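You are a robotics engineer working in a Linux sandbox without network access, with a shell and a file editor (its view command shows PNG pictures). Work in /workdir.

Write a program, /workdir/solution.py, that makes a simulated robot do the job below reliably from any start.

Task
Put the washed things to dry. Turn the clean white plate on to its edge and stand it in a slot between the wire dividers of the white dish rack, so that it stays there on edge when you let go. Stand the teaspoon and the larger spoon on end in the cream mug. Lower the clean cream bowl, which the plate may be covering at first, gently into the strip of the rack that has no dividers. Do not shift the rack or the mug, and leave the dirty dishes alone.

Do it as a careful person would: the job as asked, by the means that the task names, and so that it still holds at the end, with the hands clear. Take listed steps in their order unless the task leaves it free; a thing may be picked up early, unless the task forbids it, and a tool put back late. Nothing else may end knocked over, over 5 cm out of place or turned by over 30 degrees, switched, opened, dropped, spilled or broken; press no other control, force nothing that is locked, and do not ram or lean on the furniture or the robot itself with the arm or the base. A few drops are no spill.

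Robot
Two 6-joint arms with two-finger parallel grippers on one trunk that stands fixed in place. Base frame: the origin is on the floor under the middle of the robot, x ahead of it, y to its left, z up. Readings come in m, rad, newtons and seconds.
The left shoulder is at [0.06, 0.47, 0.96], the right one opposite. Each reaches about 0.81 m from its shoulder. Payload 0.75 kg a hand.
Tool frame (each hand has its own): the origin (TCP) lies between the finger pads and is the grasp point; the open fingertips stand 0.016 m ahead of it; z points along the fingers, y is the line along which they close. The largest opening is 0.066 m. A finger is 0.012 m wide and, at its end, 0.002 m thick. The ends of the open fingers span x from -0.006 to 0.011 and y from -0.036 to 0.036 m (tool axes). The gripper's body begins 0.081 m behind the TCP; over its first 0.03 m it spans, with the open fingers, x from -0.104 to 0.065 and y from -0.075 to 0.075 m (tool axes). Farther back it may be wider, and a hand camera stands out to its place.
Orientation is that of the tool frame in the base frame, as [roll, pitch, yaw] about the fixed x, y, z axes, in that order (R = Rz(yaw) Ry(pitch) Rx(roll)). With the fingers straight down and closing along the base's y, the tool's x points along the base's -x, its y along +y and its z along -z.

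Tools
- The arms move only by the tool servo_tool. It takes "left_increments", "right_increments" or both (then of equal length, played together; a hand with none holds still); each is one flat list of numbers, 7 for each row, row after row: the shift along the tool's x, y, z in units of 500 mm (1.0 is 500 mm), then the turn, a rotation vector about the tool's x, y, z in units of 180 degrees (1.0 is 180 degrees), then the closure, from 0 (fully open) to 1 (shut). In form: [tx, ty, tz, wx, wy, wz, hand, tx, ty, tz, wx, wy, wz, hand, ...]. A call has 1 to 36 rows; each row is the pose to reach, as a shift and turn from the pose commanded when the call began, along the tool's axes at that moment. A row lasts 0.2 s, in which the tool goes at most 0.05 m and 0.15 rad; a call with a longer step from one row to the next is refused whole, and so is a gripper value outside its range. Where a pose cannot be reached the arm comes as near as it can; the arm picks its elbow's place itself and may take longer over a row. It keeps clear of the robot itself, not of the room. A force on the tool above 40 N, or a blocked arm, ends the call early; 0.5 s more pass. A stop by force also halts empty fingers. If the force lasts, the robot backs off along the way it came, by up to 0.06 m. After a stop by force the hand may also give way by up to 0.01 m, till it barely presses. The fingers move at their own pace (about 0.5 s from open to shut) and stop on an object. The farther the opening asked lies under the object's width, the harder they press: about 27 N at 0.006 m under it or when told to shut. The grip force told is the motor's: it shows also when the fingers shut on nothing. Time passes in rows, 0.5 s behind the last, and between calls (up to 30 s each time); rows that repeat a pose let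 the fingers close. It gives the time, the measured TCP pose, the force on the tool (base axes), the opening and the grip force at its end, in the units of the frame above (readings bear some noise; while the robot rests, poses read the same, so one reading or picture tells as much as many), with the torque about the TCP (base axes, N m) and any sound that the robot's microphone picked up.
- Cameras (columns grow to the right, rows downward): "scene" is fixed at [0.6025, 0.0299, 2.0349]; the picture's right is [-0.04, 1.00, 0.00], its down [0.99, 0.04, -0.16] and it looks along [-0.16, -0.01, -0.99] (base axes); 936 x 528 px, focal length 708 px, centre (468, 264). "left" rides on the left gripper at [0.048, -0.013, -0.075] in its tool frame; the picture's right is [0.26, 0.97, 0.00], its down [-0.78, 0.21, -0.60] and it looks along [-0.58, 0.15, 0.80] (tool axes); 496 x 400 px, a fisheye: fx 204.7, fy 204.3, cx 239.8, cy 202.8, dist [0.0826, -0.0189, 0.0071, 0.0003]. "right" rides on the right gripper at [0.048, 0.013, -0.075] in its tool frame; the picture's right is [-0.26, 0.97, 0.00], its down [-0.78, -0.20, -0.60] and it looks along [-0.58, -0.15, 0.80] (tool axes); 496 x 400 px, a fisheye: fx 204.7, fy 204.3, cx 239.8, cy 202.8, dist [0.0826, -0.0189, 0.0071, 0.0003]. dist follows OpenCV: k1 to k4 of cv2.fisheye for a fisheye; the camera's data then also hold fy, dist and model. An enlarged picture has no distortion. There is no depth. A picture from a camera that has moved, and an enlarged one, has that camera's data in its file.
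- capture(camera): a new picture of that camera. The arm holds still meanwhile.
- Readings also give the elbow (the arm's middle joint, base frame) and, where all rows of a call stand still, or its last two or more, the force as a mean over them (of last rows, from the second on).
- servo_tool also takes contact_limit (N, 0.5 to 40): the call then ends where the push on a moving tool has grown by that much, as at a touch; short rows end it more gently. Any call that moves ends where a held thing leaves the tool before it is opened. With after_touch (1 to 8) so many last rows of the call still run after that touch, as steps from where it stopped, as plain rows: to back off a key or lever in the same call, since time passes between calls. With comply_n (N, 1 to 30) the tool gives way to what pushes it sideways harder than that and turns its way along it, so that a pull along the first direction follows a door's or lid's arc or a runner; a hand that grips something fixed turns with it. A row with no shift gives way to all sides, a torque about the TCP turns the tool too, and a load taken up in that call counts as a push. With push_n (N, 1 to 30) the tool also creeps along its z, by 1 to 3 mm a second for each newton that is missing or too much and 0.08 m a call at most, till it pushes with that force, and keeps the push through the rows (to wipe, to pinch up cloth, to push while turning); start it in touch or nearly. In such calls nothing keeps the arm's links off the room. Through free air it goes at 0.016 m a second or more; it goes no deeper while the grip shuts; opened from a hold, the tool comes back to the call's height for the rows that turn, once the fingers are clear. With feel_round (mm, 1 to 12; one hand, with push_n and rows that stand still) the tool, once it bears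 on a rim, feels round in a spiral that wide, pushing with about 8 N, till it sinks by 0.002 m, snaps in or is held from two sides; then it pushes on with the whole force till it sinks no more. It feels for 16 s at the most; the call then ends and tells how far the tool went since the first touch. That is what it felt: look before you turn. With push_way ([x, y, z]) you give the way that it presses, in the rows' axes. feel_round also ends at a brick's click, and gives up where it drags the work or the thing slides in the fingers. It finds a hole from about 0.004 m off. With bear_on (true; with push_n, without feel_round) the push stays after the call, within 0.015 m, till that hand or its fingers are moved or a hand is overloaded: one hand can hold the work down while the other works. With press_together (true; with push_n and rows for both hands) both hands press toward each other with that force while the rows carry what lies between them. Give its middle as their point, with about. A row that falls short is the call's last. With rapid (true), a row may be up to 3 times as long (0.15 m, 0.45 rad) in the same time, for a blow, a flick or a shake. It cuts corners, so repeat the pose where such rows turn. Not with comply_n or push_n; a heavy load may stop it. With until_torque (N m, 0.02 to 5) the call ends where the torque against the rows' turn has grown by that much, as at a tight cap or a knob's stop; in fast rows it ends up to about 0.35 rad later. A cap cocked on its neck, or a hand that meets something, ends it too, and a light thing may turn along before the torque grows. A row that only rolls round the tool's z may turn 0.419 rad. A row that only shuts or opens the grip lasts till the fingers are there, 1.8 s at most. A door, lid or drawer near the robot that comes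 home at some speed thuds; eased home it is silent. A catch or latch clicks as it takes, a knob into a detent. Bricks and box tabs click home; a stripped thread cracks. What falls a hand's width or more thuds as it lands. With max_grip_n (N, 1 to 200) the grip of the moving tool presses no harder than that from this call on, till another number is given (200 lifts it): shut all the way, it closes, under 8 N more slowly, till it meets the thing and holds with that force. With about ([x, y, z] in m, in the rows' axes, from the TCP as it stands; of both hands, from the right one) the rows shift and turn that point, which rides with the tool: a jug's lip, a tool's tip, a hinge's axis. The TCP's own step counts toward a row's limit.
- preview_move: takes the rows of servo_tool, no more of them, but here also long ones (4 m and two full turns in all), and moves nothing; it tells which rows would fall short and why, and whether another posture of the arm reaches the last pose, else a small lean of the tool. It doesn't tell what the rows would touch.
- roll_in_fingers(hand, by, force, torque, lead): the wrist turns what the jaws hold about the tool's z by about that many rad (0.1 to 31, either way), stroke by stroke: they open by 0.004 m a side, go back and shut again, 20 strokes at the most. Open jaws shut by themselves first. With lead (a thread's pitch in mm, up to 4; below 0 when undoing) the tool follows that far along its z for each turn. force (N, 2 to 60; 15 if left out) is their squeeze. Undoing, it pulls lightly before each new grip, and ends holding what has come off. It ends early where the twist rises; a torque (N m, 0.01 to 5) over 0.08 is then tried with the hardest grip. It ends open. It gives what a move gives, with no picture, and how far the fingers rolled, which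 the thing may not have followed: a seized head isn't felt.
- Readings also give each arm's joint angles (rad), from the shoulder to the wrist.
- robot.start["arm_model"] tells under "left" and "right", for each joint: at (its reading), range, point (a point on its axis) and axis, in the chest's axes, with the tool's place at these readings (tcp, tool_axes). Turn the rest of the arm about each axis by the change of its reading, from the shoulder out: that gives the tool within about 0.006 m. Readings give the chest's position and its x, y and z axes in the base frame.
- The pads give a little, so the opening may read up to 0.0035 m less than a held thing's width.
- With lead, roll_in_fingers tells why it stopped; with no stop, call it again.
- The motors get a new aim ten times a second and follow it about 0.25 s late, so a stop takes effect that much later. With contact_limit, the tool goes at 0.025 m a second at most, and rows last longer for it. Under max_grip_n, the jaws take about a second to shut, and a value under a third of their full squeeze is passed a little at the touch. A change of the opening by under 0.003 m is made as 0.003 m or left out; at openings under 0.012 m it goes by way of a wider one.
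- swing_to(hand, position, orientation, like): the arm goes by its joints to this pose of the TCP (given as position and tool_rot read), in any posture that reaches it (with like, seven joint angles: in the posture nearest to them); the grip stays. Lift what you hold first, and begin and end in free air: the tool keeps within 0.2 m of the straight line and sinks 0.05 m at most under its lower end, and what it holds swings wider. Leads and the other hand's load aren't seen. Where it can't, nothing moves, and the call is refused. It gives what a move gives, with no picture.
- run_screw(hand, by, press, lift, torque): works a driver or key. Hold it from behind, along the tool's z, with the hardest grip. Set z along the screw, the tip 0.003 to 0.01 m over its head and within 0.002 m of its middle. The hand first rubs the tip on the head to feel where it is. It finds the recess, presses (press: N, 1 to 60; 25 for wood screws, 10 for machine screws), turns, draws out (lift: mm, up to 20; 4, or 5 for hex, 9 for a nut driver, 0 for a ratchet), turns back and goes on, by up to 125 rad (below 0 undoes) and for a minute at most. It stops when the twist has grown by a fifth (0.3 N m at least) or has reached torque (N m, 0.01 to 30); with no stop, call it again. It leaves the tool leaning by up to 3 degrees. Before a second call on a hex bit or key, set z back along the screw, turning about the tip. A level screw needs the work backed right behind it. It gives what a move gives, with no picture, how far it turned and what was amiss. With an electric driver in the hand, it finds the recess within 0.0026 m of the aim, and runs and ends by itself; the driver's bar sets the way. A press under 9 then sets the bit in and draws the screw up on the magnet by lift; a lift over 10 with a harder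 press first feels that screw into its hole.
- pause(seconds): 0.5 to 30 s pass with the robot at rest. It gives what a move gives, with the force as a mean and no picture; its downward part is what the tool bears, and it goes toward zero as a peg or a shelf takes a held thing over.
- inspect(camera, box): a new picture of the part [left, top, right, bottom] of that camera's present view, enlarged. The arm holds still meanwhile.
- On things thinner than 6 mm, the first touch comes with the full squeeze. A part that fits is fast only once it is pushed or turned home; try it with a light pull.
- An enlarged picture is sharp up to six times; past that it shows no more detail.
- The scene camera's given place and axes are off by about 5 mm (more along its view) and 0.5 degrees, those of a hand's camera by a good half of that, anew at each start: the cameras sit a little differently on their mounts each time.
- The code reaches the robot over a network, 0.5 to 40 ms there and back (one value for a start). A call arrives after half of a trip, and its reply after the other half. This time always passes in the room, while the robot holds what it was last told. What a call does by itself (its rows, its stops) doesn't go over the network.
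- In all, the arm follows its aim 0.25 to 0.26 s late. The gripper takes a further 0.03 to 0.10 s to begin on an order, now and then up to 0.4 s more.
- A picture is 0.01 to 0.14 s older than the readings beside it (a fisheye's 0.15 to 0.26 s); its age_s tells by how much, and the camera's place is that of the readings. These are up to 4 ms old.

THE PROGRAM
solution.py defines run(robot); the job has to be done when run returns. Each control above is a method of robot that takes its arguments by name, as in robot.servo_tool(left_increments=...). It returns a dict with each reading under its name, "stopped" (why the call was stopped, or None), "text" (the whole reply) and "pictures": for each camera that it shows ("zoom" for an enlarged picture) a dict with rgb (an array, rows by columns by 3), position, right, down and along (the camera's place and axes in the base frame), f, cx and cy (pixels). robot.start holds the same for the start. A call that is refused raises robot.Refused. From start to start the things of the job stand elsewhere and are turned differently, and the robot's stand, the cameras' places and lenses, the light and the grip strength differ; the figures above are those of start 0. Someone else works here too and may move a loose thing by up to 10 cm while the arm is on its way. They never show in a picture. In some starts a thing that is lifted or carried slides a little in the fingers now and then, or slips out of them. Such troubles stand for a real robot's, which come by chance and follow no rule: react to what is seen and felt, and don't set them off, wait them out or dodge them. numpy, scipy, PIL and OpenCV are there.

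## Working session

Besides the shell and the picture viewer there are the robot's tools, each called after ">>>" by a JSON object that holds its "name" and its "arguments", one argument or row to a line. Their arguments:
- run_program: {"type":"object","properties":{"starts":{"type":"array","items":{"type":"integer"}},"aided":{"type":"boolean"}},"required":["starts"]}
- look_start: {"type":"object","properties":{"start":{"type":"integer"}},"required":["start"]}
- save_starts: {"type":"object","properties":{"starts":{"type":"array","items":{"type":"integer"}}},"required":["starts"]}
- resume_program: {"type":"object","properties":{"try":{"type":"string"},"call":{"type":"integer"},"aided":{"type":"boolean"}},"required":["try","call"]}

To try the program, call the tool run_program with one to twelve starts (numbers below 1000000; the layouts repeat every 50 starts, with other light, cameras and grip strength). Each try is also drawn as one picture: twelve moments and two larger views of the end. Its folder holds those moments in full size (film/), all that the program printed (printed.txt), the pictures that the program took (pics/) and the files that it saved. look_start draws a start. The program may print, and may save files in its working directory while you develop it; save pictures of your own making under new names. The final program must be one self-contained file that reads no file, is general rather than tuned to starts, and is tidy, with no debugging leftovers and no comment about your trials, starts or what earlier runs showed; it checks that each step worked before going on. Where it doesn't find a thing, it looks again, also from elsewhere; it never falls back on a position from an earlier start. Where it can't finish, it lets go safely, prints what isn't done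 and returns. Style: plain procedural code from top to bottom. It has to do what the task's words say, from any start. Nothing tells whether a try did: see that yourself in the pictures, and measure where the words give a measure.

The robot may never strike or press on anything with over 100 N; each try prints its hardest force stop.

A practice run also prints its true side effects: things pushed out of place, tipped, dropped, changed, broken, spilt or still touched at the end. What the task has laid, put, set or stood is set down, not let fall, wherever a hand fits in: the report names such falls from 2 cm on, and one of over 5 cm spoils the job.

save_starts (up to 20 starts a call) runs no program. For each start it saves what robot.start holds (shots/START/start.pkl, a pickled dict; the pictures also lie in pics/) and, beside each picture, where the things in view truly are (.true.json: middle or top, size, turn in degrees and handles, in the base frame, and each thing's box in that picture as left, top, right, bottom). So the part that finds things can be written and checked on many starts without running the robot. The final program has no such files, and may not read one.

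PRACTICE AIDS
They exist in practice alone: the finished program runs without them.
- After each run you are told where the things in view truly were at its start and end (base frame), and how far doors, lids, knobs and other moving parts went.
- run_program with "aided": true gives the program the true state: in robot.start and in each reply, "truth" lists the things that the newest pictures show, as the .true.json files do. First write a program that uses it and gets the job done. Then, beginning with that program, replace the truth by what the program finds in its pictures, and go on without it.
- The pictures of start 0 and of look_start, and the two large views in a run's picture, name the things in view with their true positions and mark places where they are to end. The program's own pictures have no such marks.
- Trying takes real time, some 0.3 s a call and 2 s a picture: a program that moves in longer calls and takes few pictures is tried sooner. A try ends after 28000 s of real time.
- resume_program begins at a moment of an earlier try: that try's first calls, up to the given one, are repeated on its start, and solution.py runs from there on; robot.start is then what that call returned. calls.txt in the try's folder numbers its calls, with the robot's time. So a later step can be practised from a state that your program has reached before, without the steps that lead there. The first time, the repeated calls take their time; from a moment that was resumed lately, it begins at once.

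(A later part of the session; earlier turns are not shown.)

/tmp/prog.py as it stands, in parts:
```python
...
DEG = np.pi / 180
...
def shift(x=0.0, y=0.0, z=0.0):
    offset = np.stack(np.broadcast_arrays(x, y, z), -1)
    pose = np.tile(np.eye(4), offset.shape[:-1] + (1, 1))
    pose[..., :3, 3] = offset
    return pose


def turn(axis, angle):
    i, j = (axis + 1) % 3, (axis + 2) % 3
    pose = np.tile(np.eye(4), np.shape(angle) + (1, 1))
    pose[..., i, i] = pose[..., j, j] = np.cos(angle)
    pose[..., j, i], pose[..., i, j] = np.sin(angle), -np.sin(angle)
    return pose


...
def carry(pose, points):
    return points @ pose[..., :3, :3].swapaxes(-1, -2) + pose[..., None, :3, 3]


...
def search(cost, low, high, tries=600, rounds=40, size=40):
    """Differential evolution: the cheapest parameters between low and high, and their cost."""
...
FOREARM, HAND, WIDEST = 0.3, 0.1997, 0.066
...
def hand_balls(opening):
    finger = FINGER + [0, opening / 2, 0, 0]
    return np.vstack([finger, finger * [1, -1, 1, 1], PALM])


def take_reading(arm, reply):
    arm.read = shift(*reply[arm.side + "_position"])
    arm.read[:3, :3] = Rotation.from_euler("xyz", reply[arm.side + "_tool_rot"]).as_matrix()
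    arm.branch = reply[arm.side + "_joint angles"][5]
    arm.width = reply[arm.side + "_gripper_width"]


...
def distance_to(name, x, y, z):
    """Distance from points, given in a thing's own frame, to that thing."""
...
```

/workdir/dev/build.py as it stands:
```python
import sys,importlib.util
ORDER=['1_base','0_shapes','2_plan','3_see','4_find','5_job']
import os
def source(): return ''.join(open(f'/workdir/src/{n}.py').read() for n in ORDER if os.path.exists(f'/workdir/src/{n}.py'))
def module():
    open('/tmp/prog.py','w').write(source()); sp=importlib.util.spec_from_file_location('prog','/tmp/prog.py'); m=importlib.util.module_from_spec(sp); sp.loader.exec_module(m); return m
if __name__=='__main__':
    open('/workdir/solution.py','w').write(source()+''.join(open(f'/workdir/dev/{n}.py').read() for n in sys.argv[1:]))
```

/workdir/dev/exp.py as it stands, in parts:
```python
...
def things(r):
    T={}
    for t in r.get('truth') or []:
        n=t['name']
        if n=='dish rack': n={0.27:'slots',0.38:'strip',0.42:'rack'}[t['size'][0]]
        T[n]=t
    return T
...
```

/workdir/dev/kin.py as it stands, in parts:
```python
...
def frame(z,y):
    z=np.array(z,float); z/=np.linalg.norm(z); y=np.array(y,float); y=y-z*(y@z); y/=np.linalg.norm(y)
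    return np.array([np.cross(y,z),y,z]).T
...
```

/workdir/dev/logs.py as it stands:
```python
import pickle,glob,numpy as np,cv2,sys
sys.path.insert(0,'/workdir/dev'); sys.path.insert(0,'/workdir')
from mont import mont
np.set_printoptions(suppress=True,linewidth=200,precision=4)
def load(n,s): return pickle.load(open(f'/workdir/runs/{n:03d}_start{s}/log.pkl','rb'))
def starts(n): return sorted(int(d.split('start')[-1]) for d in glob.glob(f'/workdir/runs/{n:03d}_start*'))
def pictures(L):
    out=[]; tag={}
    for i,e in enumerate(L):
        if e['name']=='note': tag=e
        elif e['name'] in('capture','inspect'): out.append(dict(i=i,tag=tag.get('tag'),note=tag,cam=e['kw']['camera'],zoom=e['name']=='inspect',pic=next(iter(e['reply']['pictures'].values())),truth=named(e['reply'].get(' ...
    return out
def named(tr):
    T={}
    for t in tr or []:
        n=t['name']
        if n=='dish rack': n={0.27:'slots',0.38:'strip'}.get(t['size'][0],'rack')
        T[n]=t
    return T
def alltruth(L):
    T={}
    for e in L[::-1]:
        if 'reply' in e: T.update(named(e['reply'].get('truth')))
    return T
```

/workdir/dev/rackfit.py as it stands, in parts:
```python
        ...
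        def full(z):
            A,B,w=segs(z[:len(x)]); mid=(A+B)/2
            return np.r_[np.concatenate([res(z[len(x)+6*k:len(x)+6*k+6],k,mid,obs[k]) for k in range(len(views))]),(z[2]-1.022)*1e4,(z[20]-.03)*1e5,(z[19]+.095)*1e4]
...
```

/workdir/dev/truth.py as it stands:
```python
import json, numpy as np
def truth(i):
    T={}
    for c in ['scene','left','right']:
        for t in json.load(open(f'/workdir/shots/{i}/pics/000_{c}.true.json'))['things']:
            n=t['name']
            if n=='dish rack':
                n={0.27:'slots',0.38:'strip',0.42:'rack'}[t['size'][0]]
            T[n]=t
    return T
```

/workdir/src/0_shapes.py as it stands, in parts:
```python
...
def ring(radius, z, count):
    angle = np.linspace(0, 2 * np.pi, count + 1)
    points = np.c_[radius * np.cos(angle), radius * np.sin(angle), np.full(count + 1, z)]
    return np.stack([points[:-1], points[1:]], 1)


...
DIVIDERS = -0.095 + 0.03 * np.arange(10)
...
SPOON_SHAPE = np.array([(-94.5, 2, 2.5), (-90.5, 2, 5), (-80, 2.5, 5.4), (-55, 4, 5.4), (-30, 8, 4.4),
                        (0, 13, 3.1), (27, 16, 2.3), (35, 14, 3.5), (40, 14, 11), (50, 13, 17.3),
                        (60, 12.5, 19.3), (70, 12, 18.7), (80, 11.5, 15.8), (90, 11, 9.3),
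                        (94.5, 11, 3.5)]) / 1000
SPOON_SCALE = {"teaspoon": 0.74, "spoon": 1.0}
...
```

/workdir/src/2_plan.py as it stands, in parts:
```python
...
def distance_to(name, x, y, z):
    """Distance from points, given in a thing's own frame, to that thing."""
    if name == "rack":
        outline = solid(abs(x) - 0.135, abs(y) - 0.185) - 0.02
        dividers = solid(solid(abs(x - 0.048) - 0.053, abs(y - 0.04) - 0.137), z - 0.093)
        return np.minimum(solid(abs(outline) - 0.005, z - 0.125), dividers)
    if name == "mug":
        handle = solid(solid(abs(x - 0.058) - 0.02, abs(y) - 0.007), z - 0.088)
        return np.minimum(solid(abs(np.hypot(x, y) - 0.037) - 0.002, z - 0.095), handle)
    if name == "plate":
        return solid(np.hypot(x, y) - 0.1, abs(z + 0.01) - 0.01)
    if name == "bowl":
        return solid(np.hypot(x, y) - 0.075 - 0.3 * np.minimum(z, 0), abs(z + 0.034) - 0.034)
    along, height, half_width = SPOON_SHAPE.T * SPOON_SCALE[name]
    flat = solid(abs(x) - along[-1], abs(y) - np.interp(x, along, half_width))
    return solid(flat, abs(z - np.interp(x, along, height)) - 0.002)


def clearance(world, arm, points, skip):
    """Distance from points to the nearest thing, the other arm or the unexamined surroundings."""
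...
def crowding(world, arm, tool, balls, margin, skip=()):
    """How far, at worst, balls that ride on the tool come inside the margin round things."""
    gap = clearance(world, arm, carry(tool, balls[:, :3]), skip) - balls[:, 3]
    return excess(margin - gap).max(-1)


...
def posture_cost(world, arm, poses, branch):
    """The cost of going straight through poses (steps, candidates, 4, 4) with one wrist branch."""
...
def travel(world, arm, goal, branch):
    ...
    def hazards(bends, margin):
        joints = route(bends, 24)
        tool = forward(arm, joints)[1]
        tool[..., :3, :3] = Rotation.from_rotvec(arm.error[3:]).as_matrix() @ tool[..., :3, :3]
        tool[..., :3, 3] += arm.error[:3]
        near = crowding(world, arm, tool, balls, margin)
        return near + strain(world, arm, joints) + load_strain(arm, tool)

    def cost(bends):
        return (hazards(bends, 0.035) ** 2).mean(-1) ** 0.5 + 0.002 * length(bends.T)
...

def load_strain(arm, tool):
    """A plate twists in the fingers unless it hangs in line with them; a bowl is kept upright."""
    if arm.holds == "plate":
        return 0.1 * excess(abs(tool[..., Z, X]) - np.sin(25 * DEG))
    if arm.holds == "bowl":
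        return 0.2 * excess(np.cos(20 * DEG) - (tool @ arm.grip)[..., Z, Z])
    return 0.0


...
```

View /workdir/view/a.png

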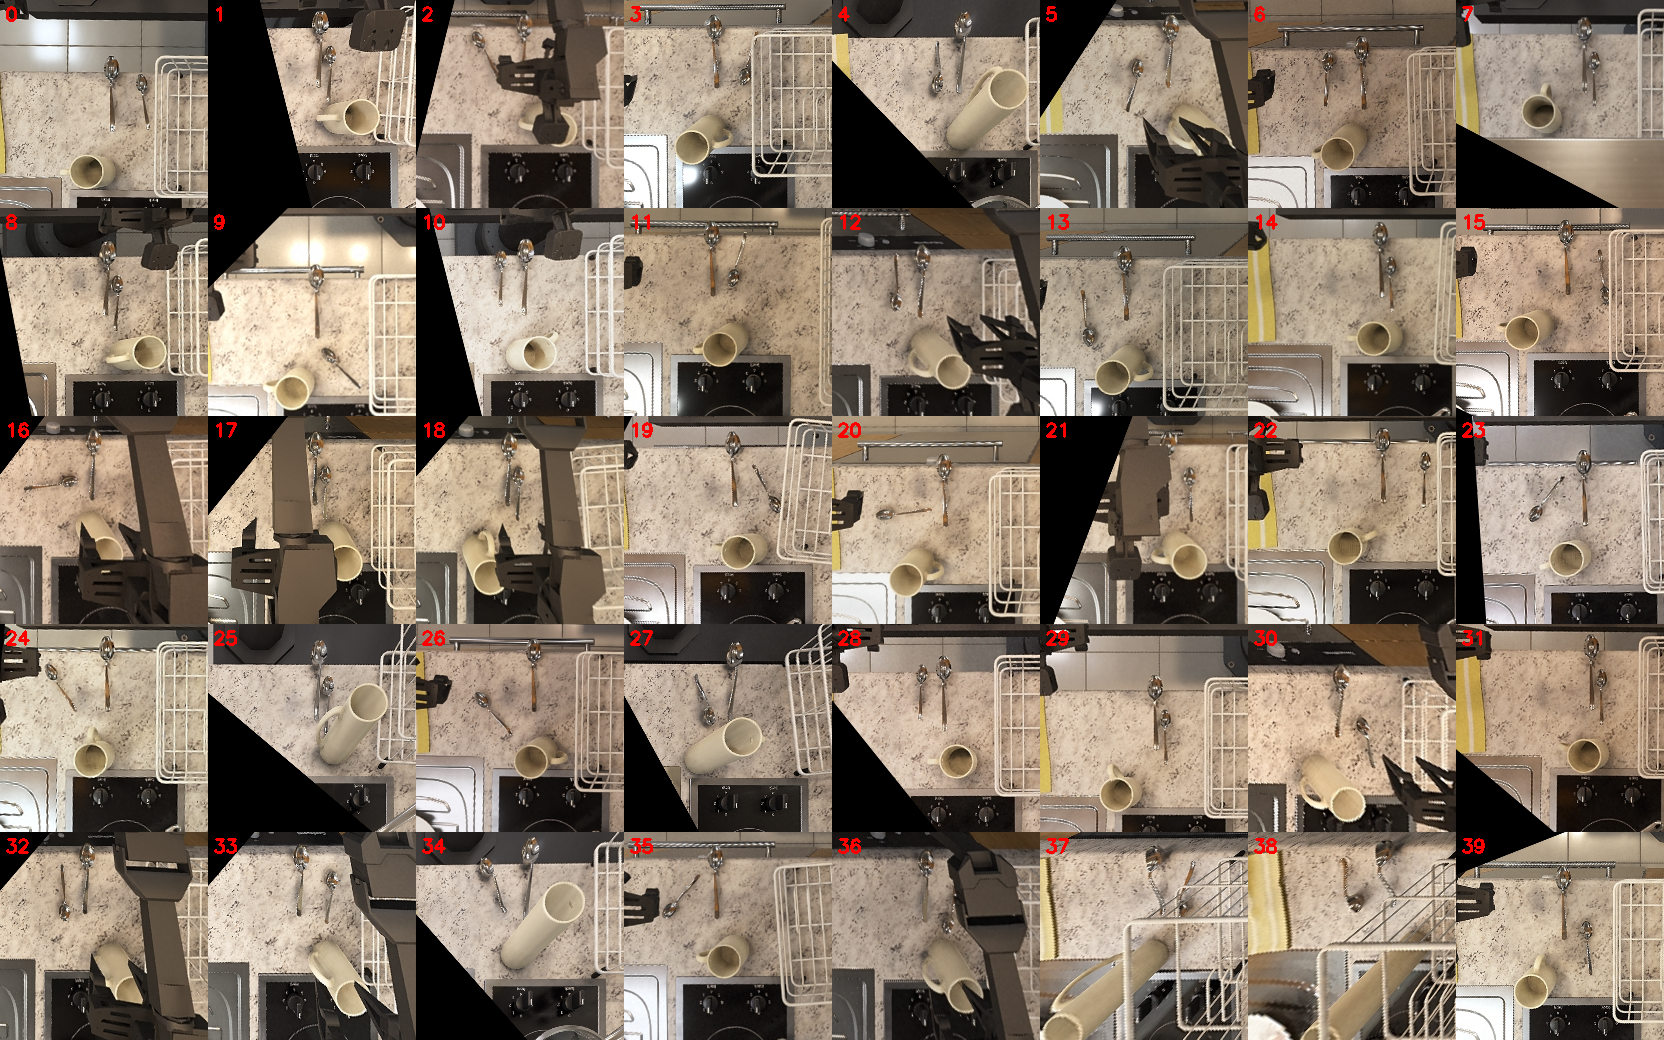

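```bash
cd /workdir; cat >> src/0_shapes.py <<'E'


def filling(*rings):
    """Balls (x, y, z, radius) that stand for a dish, from rings (radius, z, count, thickness)."""
    return np.vstack([np.c_[ring(r, z, count)[:, 0], np.full(count, size)] for r, z, count, size in rings])


BALLS = {"plate": filling((.096, -.003, 24, .004), (.06, -.015, 8, .005)),
         "bowl": filling((.071, -.004, 20, .004), (.058, -.03, 12, .007), (.03, -.06, 6, .006)),
         **{name: scale * np.insert(SPOON_SHAPE[[0, 3, 5, 7, 10, 13]], 1, 0, axis=1)
            for name, scale in SPOON_SCALE.items()}}
E
cat > src/2b_moves.py <<'E'


# A grip and a resting place are each chosen by three numbers within these ranges, a side (by the
# sign of a fourth) and a wrist branch (by the sign of a fifth).
GRIP_RANGE = {"plate": [(-4, 4), (17 * DEG, 19 * DEG), (-10 * DEG, 10 * DEG)],
              "bowl": [(-4, 4), (10 * DEG, 20 * DEG), (-30 * DEG, 30 * DEG)],
              "teaspoon": [(-0.042, -0.027), (-30 * DEG, 30 * DEG), (-10 * DEG, 45 * DEG)],
              "spoon": [(-0.055, -0.025), (-30 * DEG, 30 * DEG), (-10 * DEG, 45 * DEG)]}
REST_RANGE = {"plate": [(-0.49, 8.49), (-4, 4), (0, 0.001)],
              "bowl": [(-0.12, 0.12), (-4, 4), (0, 0.001)],
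              "teaspoon": [(12 * DEG, 25 * DEG), (-4, 4), (-50 * DEG, 50 * DEG)],
              "spoon": [(12 * DEG, 22 * DEG), (-4, 4), (-50 * DEG, 50 * DEG)]}
OPENING = {"plate": 0.04, "bowl": 0.03, "teaspoon": 0.024, "spoon": 0.028}


def grip_on(name, place, tilt, lean, side):
    """The tool's pose in the frame of the thing that it holds."""
    facing = turn(Z, np.where(side < 0, 0, np.pi))
    if name in SPOON_SCALE:
        dip = 0.016 * np.cos(lean) + 0.006 * abs(np.sin(lean)) + 0.004 * abs(np.sin(tilt))
        return shift(place) @ turn(X, tilt) @ shift(z=dip) @ turn(Y, np.pi - lean) @ facing
    if name == "plate":
        rim = shift(-0.094, 0, -0.005) @ turn(Y, np.pi / 2 + tilt)
    else:
        rim = shift(-0.0715, 0, -0.007) @ turn(Y, np.pi - tilt)
    return turn(Z, place) @ rim @ turn(X, lean) @ turn(Z, np.pi / 2) @ facing


def way_to_grip(world, name, choice):
    """Tool poses: before the thing, nearly on it, on it, and with it lifted."""
    tool = world.things[name] @ grip_on(name, *choice[:4])
    return np.array([tool @ shift(z=-0.075), tool @ shift(z=-0.03), tool, shift(z=0.04) @ tool,
                     shift(z=0.08) @ tool])


def way_to_rest(world, name, choice):
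    """The thing's poses: over its resting place, on the way in, and at rest."""
    place, spin, roll, side = choice[:4]
    if name == "plate":
        slot = world.things["rack"] @ shift(0.04, DIVIDERS[0] + 0.015 + 0.03 * np.round(place), 0.108)
        slot = slot @ turn(X, np.where(side < 0, -np.pi / 2, np.pi / 2)) @ shift(z=0.008)
        return np.array([shift(z=up) @ slot @ turn(Z, spin) for up in (0.11, 0.05, 0)])
    if name == "bowl":
        midway = DIVIDERS[0] + 0.015 + 0.03 * np.round((place - DIVIDERS[0] - 0.015) / 0.03)
        return np.array([world.things["rack"] @ shift(-0.076, midway, 0.092 + up) @ turn(Z, spin)
                         for up in (0.12, 0.05, 0)])
    mug = shift(*world.things["mug"][:3, 3]) @ turn(Z, spin)
    upright = turn(Y, np.pi / 2) @ turn(X, roll + np.pi) @ shift(*-SPOON_SHAPE[-1, [0, 0, 1]] * [1, 0, 1] * SPOON_SCALE[name])
    return np.array([mug @ shift(ahead, 0, up) @ turn(Y, share * place) @ upright
                     for ahead, up, share in ((0, 0.125, 0.5), (-0.004, 0.07, 0.5), (-0.016, 0.009, 1))])


def grip_cost(world, arm, name, choice):
    way = way_to_grip(world, name, choice)
    balls = hand_balls(OPENING[name])
    tips = balls[:, Z] > -0.02
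    near = np.maximum(crowding(world, arm, way, balls[tips], 0.015, (name, "counter")),
                      crowding(world, arm, way, balls[~tips], 0.025, (name,)))
    awkward = 0.01 * choice[1] ** 2 + 0.004 * choice[2] ** 2 if name in SPOON_SCALE else 0.01 * choice[2] ** 2
    return near.max(0) + 0.2 * near.mean(0) + posture_cost(world, arm, way, choice[4]) + awkward


def rest_cost(world, arm, name, grip, choice):
    """The grip is the thing's pose in the tool's frame."""
    way = way_to_rest(world, name, choice)
    tools = way @ np.linalg.inv(grip)
    tools = np.concatenate([tools, tools[-1:] @ shift(z=-0.07)])
    balls = hand_balls(OPENING[name])
    near = crowding(world, arm, tools, balls, 0.02, (name,))
    load = crowding(world, arm, way, BALLS[name], 0.03, (name, "rack", "mug", "counter", *SPOON_SCALE))
    hanging = load_strain(name, grip, tools).max(0)
    return near.max(0) + 0.2 * near.mean(0) + load.max(0) + hanging + posture_cost(world, arm, tools, choice[4])


def choose(cost, ranges):
    """The best of a few searches, each range followed by a side and a wrist branch."""
    low, high = np.vstack([[*part, (-1, 1), (-1, 1)] for part in ranges]).T
    return min((search(cost, low, high, 1500, 50) for _ in range(3)), key=lambda found: found[1])


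def plan_grip(world, arm, name):
    """A grip from which the thing can also be put in its place."""
    def cost(choice):
        grip = np.linalg.inv(grip_on(name, *choice[:4]))
        return grip_cost(world, arm, name, choice[:5]) + rest_cost(world, arm, name, grip, choice[5:])

    return choose(cost, [GRIP_RANGE[name], REST_RANGE[name]])
E
python3 - <<'E'
import re
s=open('/workdir/src/2_plan.py').read()
s=s.replace('load_strain(arm, tool)\n\n    def cost','load_strain(arm.holds, arm.grip, tool)\n\n    def cost')
s=s.replace('def load_strain(arm, tool):','def load_strain(name, grip, tool):').replace('if arm.holds == "plate":','if name == "plate":').replace('if arm.holds == "bowl":','if name == "bowl":').replace('(tool @ arm.grip)[..., Z, Z])\n    return 0.0','(tool @ grip)[..., Z, Z])\n    return np.zeros(tool.shape[:-2])')
open('/workdir/src/2_plan.py','w').write(s)
s=open('/workdir/dev/build.py').read().replace("'2_plan',","'2_plan','2b_moves',"); open('/workdir/dev/build.py','w').write(s)
E
cat > dev/t_plan.py <<'E'
import sys,time; sys.path.insert(0,'/workdir/dev')
from t_hand import *
from truth import truth
def poses_of(T):
    P={}
    if 'strip' in T: P['rack']=shift(*T['strip']['top'][:2],.9)@turn(Z,(T['strip']['yaw']+90)*DEG)@shift(.083)
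    if 'side plate' in T: P['plate']=shift(*T['side plate']['centre'][:2],.982)
    if 'cereal bowl' in T: P['bowl']=shift(*T['cereal bowl']['centre'][:2],.968)
    if 'drying mug' in T and 'mug' in T:
        y=T['mug']['yaw']*DEG; P['mug']=shift(*T['mug']['centre'][:2],.9)@turn(Z,y)@shift(-.019)
    for n in SPOON_SCALE:
        if n in T: P[n]=shift(*T[n]['centre'][:2],.9)@turn(Z,T[n]['yaw']*DEG)
    return P
def mkworld(s):
    d=pickle.load(open(f'/workdir/shots/{s}/start.pkl','rb')); P=poses_of(truth(s))
    world=SimpleNamespace(things=P,arms=[],left_limit=P['plate'][1,3]+.19,far_limit=.8)
    for side,k in(('left',1),('right',-1)):
        arm=SimpleNamespace(side=side,shoulder=np.array([.06,.47*k,.96]),error=np.zeros(6),opening=WIDEST,holds=None,grip=None,mount=shift(.0482,-.0128*k,-.0747))
        take_reading(arm,d); arm.aim=arm.read; world.arms.append(arm)
    return world
def gaps(world,arm,name,tools,skip):
    b=hand_balls(OPENING[name]); return ((clearance(world,arm,carry(tools,b[:,:3]),skip)-b[:,3]).min()*1000)
if __name__=='__main__':
  for s in eval(sys.argv[1]):
    w=mkworld(s)
    if len(w.things)<6: print(s,'missing',list(w.things)); continue
    for name in('plate','teaspoon','spoon','bowl'):
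        arm=w.arms[name in SPOON_SCALE]; t=time.time(); c,v=plan_grip(w,arm,name)
        g=np.linalg.inv(grip_on(name,*c[:4])); W=way_to_grip(w,name,c[:5]); R=way_to_rest(w,name,c[5:]); Tl=R@np.linalg.inv(g)
        if name in sys.argv[2:]: print(s,name[:3],'%.3f'%v,'G %.3f %4.0f %4.0f %+.0f %+.0f'%(c[0],c[1]/DEG,c[2]/DEG,*np.sign(c[3:5])),'gap %.0f post %.3f'%(gaps(w,arm,name,W,(name,'counter')),posture_cost(w,arm,W,c[4])),
          '| R %.2f %4.0f %4.0f %+.0f %+.0f'%(c[5],c[6]/DEG,c[7]/DEG,*np.sign(c[8:])),'gap %.0f post %.3f'%(gaps(w,arm,name,Tl,(name,)),posture_cost(w,arm,Tl,c[9])),'z',Tl[-1,:3,2].round(2),'y %.2f'%R[-1,1,3],'%.1fs'%(time.time()-t))
        w.things[name]=R[-1]
E
python3 dev/t_plan.py "[0,1,3,4,11,19]" plate teaspoon spoon bowl
```

```text
0 pla 0.002 G 0.072   19   -4 -1 +1 gap 15 post 0.001 | R 7.80   57    0 -1 +1 gap 47 post 0.001 z [ 0.39 -0.32 -0.86] y 0.17 2.0s
0 tea 0.011 G -0.042  -25   -5 -1 -1 gap 18 post 0.001 | R 0.30   50   24 +1 +1 gap 20 post 0.001 z [ 0.61  0.76 -0.22] y -0.36 1.9s
0 spo 0.002 G -0.031    0    1 -1 +1 gap 54 post 0.001 | R 0.38  -81  -50 +1 +1 gap 20 post 0.001 z [ 0.84 -0.47 -0.26] y -0.40 1.9s
0 bow 0.002 G 0.008   12  -13 -1 +1 gap 29 post 0.001 | R -0.02  -88    0 -1 +1 gap 20 post 0.001 z [ 0.23 -0.2  -0.95] y -0.02 2.0s
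1 missing ['rack', 'plate', 'bowl', 'teaspoon', 'spoon']
3 missing ['rack', 'plate', 'teaspoon', 'spoon']
4 pla 0.001 G 0.101   18   -1 -1 +1 gap 15 post 0.001 | R 4.93   62    0 -1 +1 gap 79 post 0.000 z [ 0.35 -0.31 -0.89] y 0.13 2.0s
4 tea 0.001 G -0.042    0   -1 -1 +1 gap 25 post 0.000 | R 0.27   90    7 +1 +1 gap 20 post 0.001 z [ 0.14  0.96 -0.25] y -0.28 1.8s
4 spo 0.002 G -0.042   -2   -8 -1 +1 gap 25 post 0.001 | R 0.38   -7  -50 -1 +1 gap 20 post 0.001 z [ 0.71  0.7  -0.1 ] y -0.29 2.1s
4 bow 0.001 G -3.983   12   -1 -1 +1 gap 31 post 0.000 | R -0.12  150    0 -1 +1 gap 20 post 0.001 z [ 0.06 -0.2  -0.98] y -0.06 2.1s
11 missing ['rack', 'plate', 'teaspoon', 'spoon']
19 missing ['rack', 'plate', 'mug', 'teaspoon', 'spoon']
```

```bash
cd /workdir; python3 - <<'E'
s=open('dev/t_plan.py').read()
s=s.replace("""    if 'drying mug' in T and 'mug' in T:
        y=T['mug']['yaw']*DEG; P['mug']=shift(*T['mug']['centre'][:2],.9)@turn(Z,y)@shift(-.019)
""","""    elif 'plate' in P: P['bowl']=shift(z=-.014)@P['plate']
    if 'mug' in T: P['mug']=shift(*T['mug']['centre'][:2],.9)@turn(Z,T['mug']['yaw']*DEG)@shift(-.019)
    elif 'drying mug' in T: P['mug']=shift(*T['drying mug']['top'][:2],.9)@turn(Z,T['drying mug']['yaw']*DEG)
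""")
open('dev/t_plan.py','w').write(s)
E
(python3 dev/t_plan.py "range(0,20)" plate teaspoon spoon bowl > /tmp/p1.txt & python3 dev/t_plan.py "range(20,40)" plate teaspoon spoon bowl > /tmp/p2.txt; wait); cat /tmp/p1.txt /tmp/p2.txt | awk '$3>0.008 || $2=="missing"'; cat /tmp/p1.txt /tmp/p2.txt | wc -l
```

```text
0 tea 0.011 G -0.042  -25   -5 -1 -1 gap 18 post 0.001 | R 0.30   50   24 +1 +1 gap 20 post 0.001 z [ 0.61  0.76 -0.22] y -0.36 2.0s
1 tea 0.024 G -0.042  -18   -5 +1 +1 gap 1 post 0.000 | R 0.34   21   17 +1 -1 gap 12 post 0.001 z [ 0.9   0.36 -0.24] y -0.30 2.0s
1 bow 0.050 G 0.707   13    9 +1 +1 gap 53 post 0.001 | R -0.12  110    0 -1 +1 gap 9 post 0.001 z [ 0.1  -0.26 -0.96] y 0.10 2.1s
3 tea 0.014 G -0.042   29   -5 -1 +1 gap 15 post 0.000 | R 0.30   82  -28 -1 +1 gap 20 post 0.001 z [ 0.16  0.96 -0.22] y -0.40 1.7s
6 bow 0.051 G 0.155   14   10 +1 +1 gap 53 post 0.001 | R -0.12  142    0 -1 +1 gap 9 post 0.001 z [ 0.13 -0.27 -0.95] y 0.12 2.3s
8 tea 0.014 G -0.042  -28   -5 -1 -1 gap 6 post 0.001 | R 0.31   64   27 -1 +1 gap 20 post 0.001 z [ 0.42  0.88 -0.22] y -0.29 2.1s
9 tea 0.053 G -0.028   -3  -10 -1 +1 gap -6 post 0.001 | R 0.40  -30    3 +1 +1 gap 4 post 0.001 z [ 0.84 -0.49 -0.23] y -0.40 1.9s
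14 tea 0.020 G -0.042   -3   -3 +1 +1 gap 6 post 0.000 | R 0.32   23    3 -1 -1 gap 13 post 0.001 z [ 0.89  0.38 -0.26] y -0.27 2.0s
15 tea 0.010 G -0.042   23    9 -1 +1 gap 18 post 0.000 | R 0.21  126   19 -1 +1 gap 20 post 0.001 z [ 0.14  0.94 -0.31] y -0.41 1.9s
17 tea 0.025 G -0.042  -17   -5 +1 +1 gap 2 post 0.000 | R 0.34   21   17 +1 -1 gap 12 post 0.001 z [ 0.9   0.36 -0.24] y -0.30 2.0s
18 tea 0.013 G -0.042    3    9 -1 +1 gap 9 post 0.001 | R 0.22  108   37 +1 +1 gap 20 post 0.001 z [ 0.39  0.86 -0.32] y -0.46 1.9s
21 tea 0.023 G -0.042  -14   -5 +1 +1 gap 13 post 0.000 | R 0.33   23   13 -1 -1 gap 12 post 0.001 z [ 0.89  0.39 -0.25] y -0.27 2.0s
22 tea 0.016 G -0.042  -30    4 -1 -1 gap 15 post 0.001 | R 0.28   99   50 -1 +1 gap 21 post 0.001 z [ 0.19  0.93 -0.32] y -0.36 2.0s
25 tea 0.024 G -0.042  -18   -5 +1 +1 gap 1 post 0.000 | R 0.34   21   17 +1 -1 gap 12 post 0.001 z [ 0.9   0.36 -0.24] y -0.30 1.8s
25 bow 0.040 G -0.878   10   -7 +1 +1 gap 32 post 0.000 | R -0.10 -163    0 -1 +1 gap 20 post 0.001 z [ 0.22 -0.01 -0.98] y 0.11 2.0s
27 bow 0.049 G 0.198   16    1 -1 +1 gap 58 post 0.001 | R -0.04   74    0 +1 +1 gap 11 post 0.001 z [-0.01 -0.28 -0.96] y 0.04 2.0s
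30 tea 0.033 G -0.042  -14   -4 -1 -1 gap -3 post 0.001 | R 0.30   65   13 +1 +1 gap 20 post 0.001 z [ 0.4   0.89 -0.22] y -0.44 1.9s
31 tea 0.021 G -0.042    9  -10 -1 +1 gap 12 post 0.001 | R 0.38  -11   -9 -1 +1 gap 16 post 0.001 z [ 0.96 -0.19 -0.2 ] y -0.29 1.9s
33 tea 0.012 G -0.042  -24   -8 -1 -1 gap 19 post 0.001 | R 0.35  113   23 +1 +1 gap 18 post 0.001 z [-0.4  0.9 -0.2] y -0.31 1.9s
35 bow 0.049 G 0.197   11   14 +1 +1 gap 45 post 0.001 | R -0.12 -218    0 +1 +1 gap 11 post 0.001 z [ 0.08 -0.3  -0.95] y 0.11 2.0s
39 tea 0.030 G -0.042   -5   -4 -1 +1 gap -1 post 0.001 | R 0.29   66    4 +1 +1 gap 20 post 0.001 z [ 0.39  0.89 -0.23] y -0.39 1.9s
160
```

```bash
cd /workdir; python3 - <<'E'
s=open('src/2b_moves.py').read()
s=s.replace('"teaspoon": [(-0.042, -0.027), (-30 * DEG, 30 * DEG), (-10 * DEG, 45 * DEG)]','"teaspoon": [(-0.045, -0.012), (-35 * DEG, 35 * DEG), (-25 * DEG, 45 * DEG)]')
s=s.replace('"teaspoon": [(12 * DEG, 25 * DEG)','"teaspoon": [(8 * DEG, 35 * DEG)')
s=s.replace('''    return np.array([mug @ shift(ahead, 0, up) @ turn(Y, share * place) @ upright
                     for ahead, up, share in ((0, 0.125, 0.5), (-0.004, 0.07, 0.5), (-0.016, 0.009, 1))])''',
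'''    return np.array([mug @ shift(-(0.095 - up) / 2 * np.tan(place), 0, up) @ turn(Y, place) @ upright
                     for up in (0.125, 0.07, 0.012 if name == "spoon" else 0.017)])''')
open('src/2b_moves.py','w').write(s)
s=open('dev/t_plan.py').read()
s=s.replace("""    b=hand_balls(OPENING[name]); return""","""    b=hand_balls(OPENING[name])
    if 'v' in sys.argv:
        for n,p in world.things.items():
            if n in skip: continue
            g=distance_to(n,*np.moveaxis(carry(np.linalg.inv(p)@tools,b[:,:3]),-1,0))-b[:,3]
            if g.min()<.012: i,j=np.unravel_index(g.argmin(),g.shape); print('    ',n,'%.0f'%(g.min()*1000),'pose',i,'ball',b[j])
    return""")
s=s.replace("for name in('plate','teaspoon','spoon','bowl'):","for name in [n for n in('plate','teaspoon','spoon','bowl') if n in sys.argv]:")
open('dev/t_plan.py','w').write(s)
E
python3 dev/t_plan.py "[1,8,9,14,21,30,31,39]" teaspoon v
```

```text
     spoon 9 pose 2 ball [0.004 0.016 0.001 0.007]
1 tea 0.013 G -0.044  -27  -18 -1 -1 gap 9 post 0.001 | R 0.52   37   30 -1 +1 gap 20 post 0.001 z [ 0.81  0.55 -0.2 ] y -0.29 2.0s
     spoon 11 pose 2 ball [0.004 0.016 0.001 0.007]
8 tea 0.008 G -0.045  -18  -18 -1 -1 gap 11 post 0.001 | R 0.51   55   24 -1 +1 gap 20 post 0.001 z [ 0.64  0.74 -0.2 ] y -0.28 1.9s
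     rack -4 pose 2 ball [ 0.023 -0.068 -0.083  0.01 ]
     mug -4 pose 2 ball [-0.017  0.056 -0.093  0.022]
9 tea 0.035 G -0.045   -8  -16 -1 +1 gap -4 post 0.001 | R 0.51  -41    1 +1 +1 gap 21 post 0.001 z [ 0.81 -0.55 -0.22] y -0.40 1.9s
     spoon 7 pose 2 ball [ 0.004 -0.016  0.001  0.007]
14 tea 0.010 G -0.045   -3   -6 +1 +1 gap 7 post 0.000 | R 0.26   16    2 -1 -1 gap 20 post 0.001 z [ 0.95  0.29 -0.14] y -0.28 1.9s
21 tea 0.013 G -0.045  -13   -7 +1 +1 gap 15 post 0.000 | R 0.27   29   12 -1 -1 gap 20 post 0.001 z [ 0.86  0.5  -0.14] y -0.26 1.8s
     rack -1 pose 2 ball [ 0.023 -0.068 -0.083  0.01 ]
     mug -1 pose 2 ball [ 0.014  0.056 -0.093  0.022]
30 tea 0.031 G -0.043  -12  -17 -1 -1 gap -1 post 0.001 | R 0.47   28   10 -1 +1 gap 20 post 0.001 z [ 0.85  0.49 -0.17] y -0.44 1.8s
31 tea 0.007 G -0.041    4  -18 -1 +1 gap 13 post 0.001 | R 0.51  -12   -4 -1 +1 gap 18 post 0.001 z [ 0.96 -0.2  -0.2 ] y -0.29 1.8s
     rack 4 pose 2 ball [ 0.023 -0.068 -0.083  0.01 ]
     mug 4 pose 2 ball [ 0.023  0.068 -0.083  0.01 ]
39 tea 0.026 G -0.042   -6  -16 -1 +1 gap 4 post 0.001 | R 0.49   68    5 +1 +1 gap 20 post 0.001 z [ 0.35  0.91 -0.2 ] y -0.38 1.9s
```

```bash
cd /workdir; cat > src/2b_moves.py <<'E'


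# The ranges from which a grip (place, tilt, lean, swivel) and a resting place (place, spin, roll)
# are chosen. Two more numbers choose, by their signs, one of two sides and the wrist's branch.
GRIP_RANGE = {"plate": [(-4, 4), (18 * DEG, 18 * DEG), (-10 * DEG, 10 * DEG), (0, 0)],
              "bowl": [(-4, 4), (13 * DEG, 17 * DEG), (-30 * DEG, 30 * DEG), (0, 0)],
              "teaspoon": [(-0.045, -0.012), (-35 * DEG, 35 * DEG), (-35 * DEG, 45 * DEG), (-0.6, 0.6)],
              "spoon": [(-0.055, -0.015), (-35 * DEG, 35 * DEG), (-25 * DEG, 45 * DEG), (-0.4, 0.4)]}
REST_RANGE = {"plate": [(-0.49, 8.49), (-4, 4), (0, 0)],
              "bowl": [(-0.12, 0.12), (-4, 4), (0, 0)],
              "teaspoon": [(10 * DEG, 32 * DEG), (-4, 4), (-50 * DEG, 50 * DEG)],
              "spoon": [(10 * DEG, 22 * DEG), (-4, 4), (-50 * DEG, 50 * DEG)]}
OPENING = {"plate": 0.04, "bowl": 0.03, "teaspoon": 0.024, "spoon": 0.028}


def grip_on(name, choice):
    """The tool's pose in the frame of the thing that it holds."""
    place, tilt, lean, _, side, _ = choice
    facing = turn(Z, np.where(side < 0, 0, np.pi))
    if name in SPOON_SCALE:
        dip = 0.016 * np.cos(lean) + 0.006 * abs(np.sin(lean)) + 0.004 * abs(np.sin(tilt))
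        return shift(place) @ turn(X, tilt) @ shift(z=dip) @ turn(Y, np.pi - lean) @ facing
    if name == "plate":
        rim = shift(-0.094, 0, -0.005) @ turn(Y, np.pi / 2 + tilt)
    else:
        rim = shift(-0.0715, 0, -0.007) @ turn(Y, np.pi - tilt)
    return turn(Z, place) @ rim @ turn(X, lean) @ turn(Z, np.pi / 2) @ facing


def way_to_grip(world, name, choice):
    """Tool poses before the thing, nearly on it, on it and over it. Shutting may swivel a spoon."""
    place, _, _, swivel, _, _ = choice
    tool = world.things[name] @ shift(place) @ turn(Z, swivel) @ shift(-place) @ grip_on(name, choice)
    return np.array([tool @ shift(z=-0.075), tool @ shift(z=-0.03), tool, shift(z=0.04) @ tool,
                     shift(z=0.08) @ tool])


def way_to_rest(world, name, choice):
    """The thing's poses over its resting place, on the way in and at rest."""
    place, spin, roll, side, _ = choice
    if name == "plate":
        slot = world.things["rack"] @ shift(0.04, DIVIDERS[0] + 0.015 + 0.03 * np.round(place), 0.108)
        slot = slot @ turn(X, np.where(side < 0, -np.pi / 2, np.pi / 2)) @ shift(z=0.008)
        return np.array([shift(z=up) @ slot @ turn(Z, spin) for up in (0.11, 0.05, 0)])
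    if name == "bowl":
        midway = DIVIDERS[0] + 0.015 + 0.03 * np.round((place - DIVIDERS[0] - 0.015) / 0.03)
        return np.array([world.things["rack"] @ shift(-0.076, midway, 0.092 + up) @ turn(Z, spin)
                         for up in (0.12, 0.05, 0)])
    mug = shift(*world.things["mug"][:3, 3]) @ turn(Z, spin)
    tip, height, _ = SPOON_SHAPE[-1] * SPOON_SCALE[name]
    on_end = turn(Y, place + np.pi / 2) @ turn(X, roll + np.pi) @ shift(-tip, 0, -height)
    return np.array([mug @ shift(ahead * np.tan(place), 0, up) @ on_end
                     for ahead, up in ((-0.015, 0.125), (-0.02, 0.07), (-0.035, 0.014))])


def grip_cost(world, arm, name, choice):
    _, tilt, lean, swivel, _, branch = choice
    way = way_to_grip(world, name, choice)
    balls = hand_balls(OPENING[name])
    tips = balls[:, Z] > -0.02
    near = np.maximum(crowding(world, arm, way, balls[tips], 0.012, (name, "counter")),
                      crowding(world, arm, way, balls[~tips], 0.022, (name,)))
    cost = near.max(0) + 0.2 * near.mean(0) + posture_cost(world, arm, way, branch) + 0.004 * lean ** 2
    if name in SPOON_SCALE:
        held = way[2] @ np.linalg.inv(grip_on(name, choice))
        cost += 0.01 * (tilt ** 2 + abs(swivel)) + crowding(world, arm, held, BALLS[name], 0, (name, "counter"))
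    return cost


def rest_cost(world, arm, name, grip, choice):
    """The grip is the thing's pose in the tool's frame."""
    way = way_to_rest(world, name, choice)
    tools = way @ np.linalg.inv(grip)
    tools = np.concatenate([tools, tools[-1:] @ shift(z=-0.07)])
    near = crowding(world, arm, tools, hand_balls(OPENING[name]), 0.02, (name,))
    load = crowding(world, arm, way, BALLS[name], 0.03, (name, "rack", "mug", "counter", *SPOON_SCALE))
    return (near.max(0) + 0.2 * near.mean(0) + load.max(0) + load_strain(name, grip, tools).max(0)
            + posture_cost(world, arm, tools, choice[-1]))


def choose(cost, *ranges):
    """The best of a few searches."""
    low, high = np.vstack([[*part, (-1, 1), (-1, 1)] for part in ranges]).T
    return min((search(cost, low, high, 1500, 50) for _ in range(3)), key=lambda found: found[1])


def plan_grip(world, arm, name):
    """A grip from which the thing can also be put in its place."""
    def cost(choice):
        grip = np.linalg.inv(grip_on(name, choice[:6]))
        return grip_cost(world, arm, name, choice[:6]) + rest_cost(world, arm, name, grip, choice[6:])

    return choose(cost, GRIP_RANGE[name], REST_RANGE[name])
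E
python3 - <<'E'
s=open('/workdir/dev/t_plan.py').read()
s=s.replace("grip_on(name,*c[:4])","grip_on(name,c[:6])").replace("c[:5]","c[:6]").replace("c[5:])","c[6:])").replace("'G %.3f %4.0f %4.0f %+.0f %+.0f'%(c[0],c[1]/DEG,c[2]/DEG,*np.sign(c[3:5]))","'G %.3f %3.0f %3.0f %3.0f %+.0f %+.0f'%(c[0],*c[1:4]/DEG,*np.sign(c[4:6]))").replace("W,c[4]","W,c[5]").replace("(c[5],c[6]/DEG,c[7]/DEG,*np.sign(c[8:]))","(c[6],c[7]/DEG,c[8]/DEG,*np.sign(c[9:]))").replace("Tl,c[9]","Tl,c[10]")
open('/workdir/dev/t_plan.py','w').write(s)
E
python3 dev/t_plan.py "[1,9,30,39]" teaspoon v
```

```text
     spoon 8 pose 2 ball [0.004 0.016 0.001 0.007]
1 tea 0.011 G -0.045 -26 -16  -5 -1 -1 gap 8 post 0.001 | R 0.48   30   25 +1 -1 gap 20 post 0.001 z [ 0.84  0.5  -0.21] y -0.29 2.1s
     rack 2 pose 2 ball [ 0.023 -0.068 -0.083  0.01 ]
     mug 2 pose 2 ball [-0.017  0.056 -0.093  0.022]
9 tea 0.030 G -0.042  -5 -17  10 -1 +1 gap 2 post 0.001 | R 0.47   20    5 +1 +1 gap 16 post 0.001 z [ 0.92  0.35 -0.18] y -0.38 2.0s
30 tea 0.021 G -0.041 -26 -12 -33 -1 -1 gap 12 post 0.001 | R 0.40   51   27 -1 +1 gap 20 post 0.001 z [ 0.62  0.76 -0.2 ] y -0.43 2.0s
     rack 7 pose 2 ball [-0.026 -0.068 -0.083  0.01 ]
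     mug 7 pose 2 ball [ 0.014  0.056 -0.093  0.022]
39 tea 0.021 G -0.043 -12 -13 -13 -1 +1 gap 7 post 0.001 | R 0.43   69   12 +1 +1 gap 20 post 0.001 z [ 0.36  0.91 -0.19] y -0.38 2.1s
```

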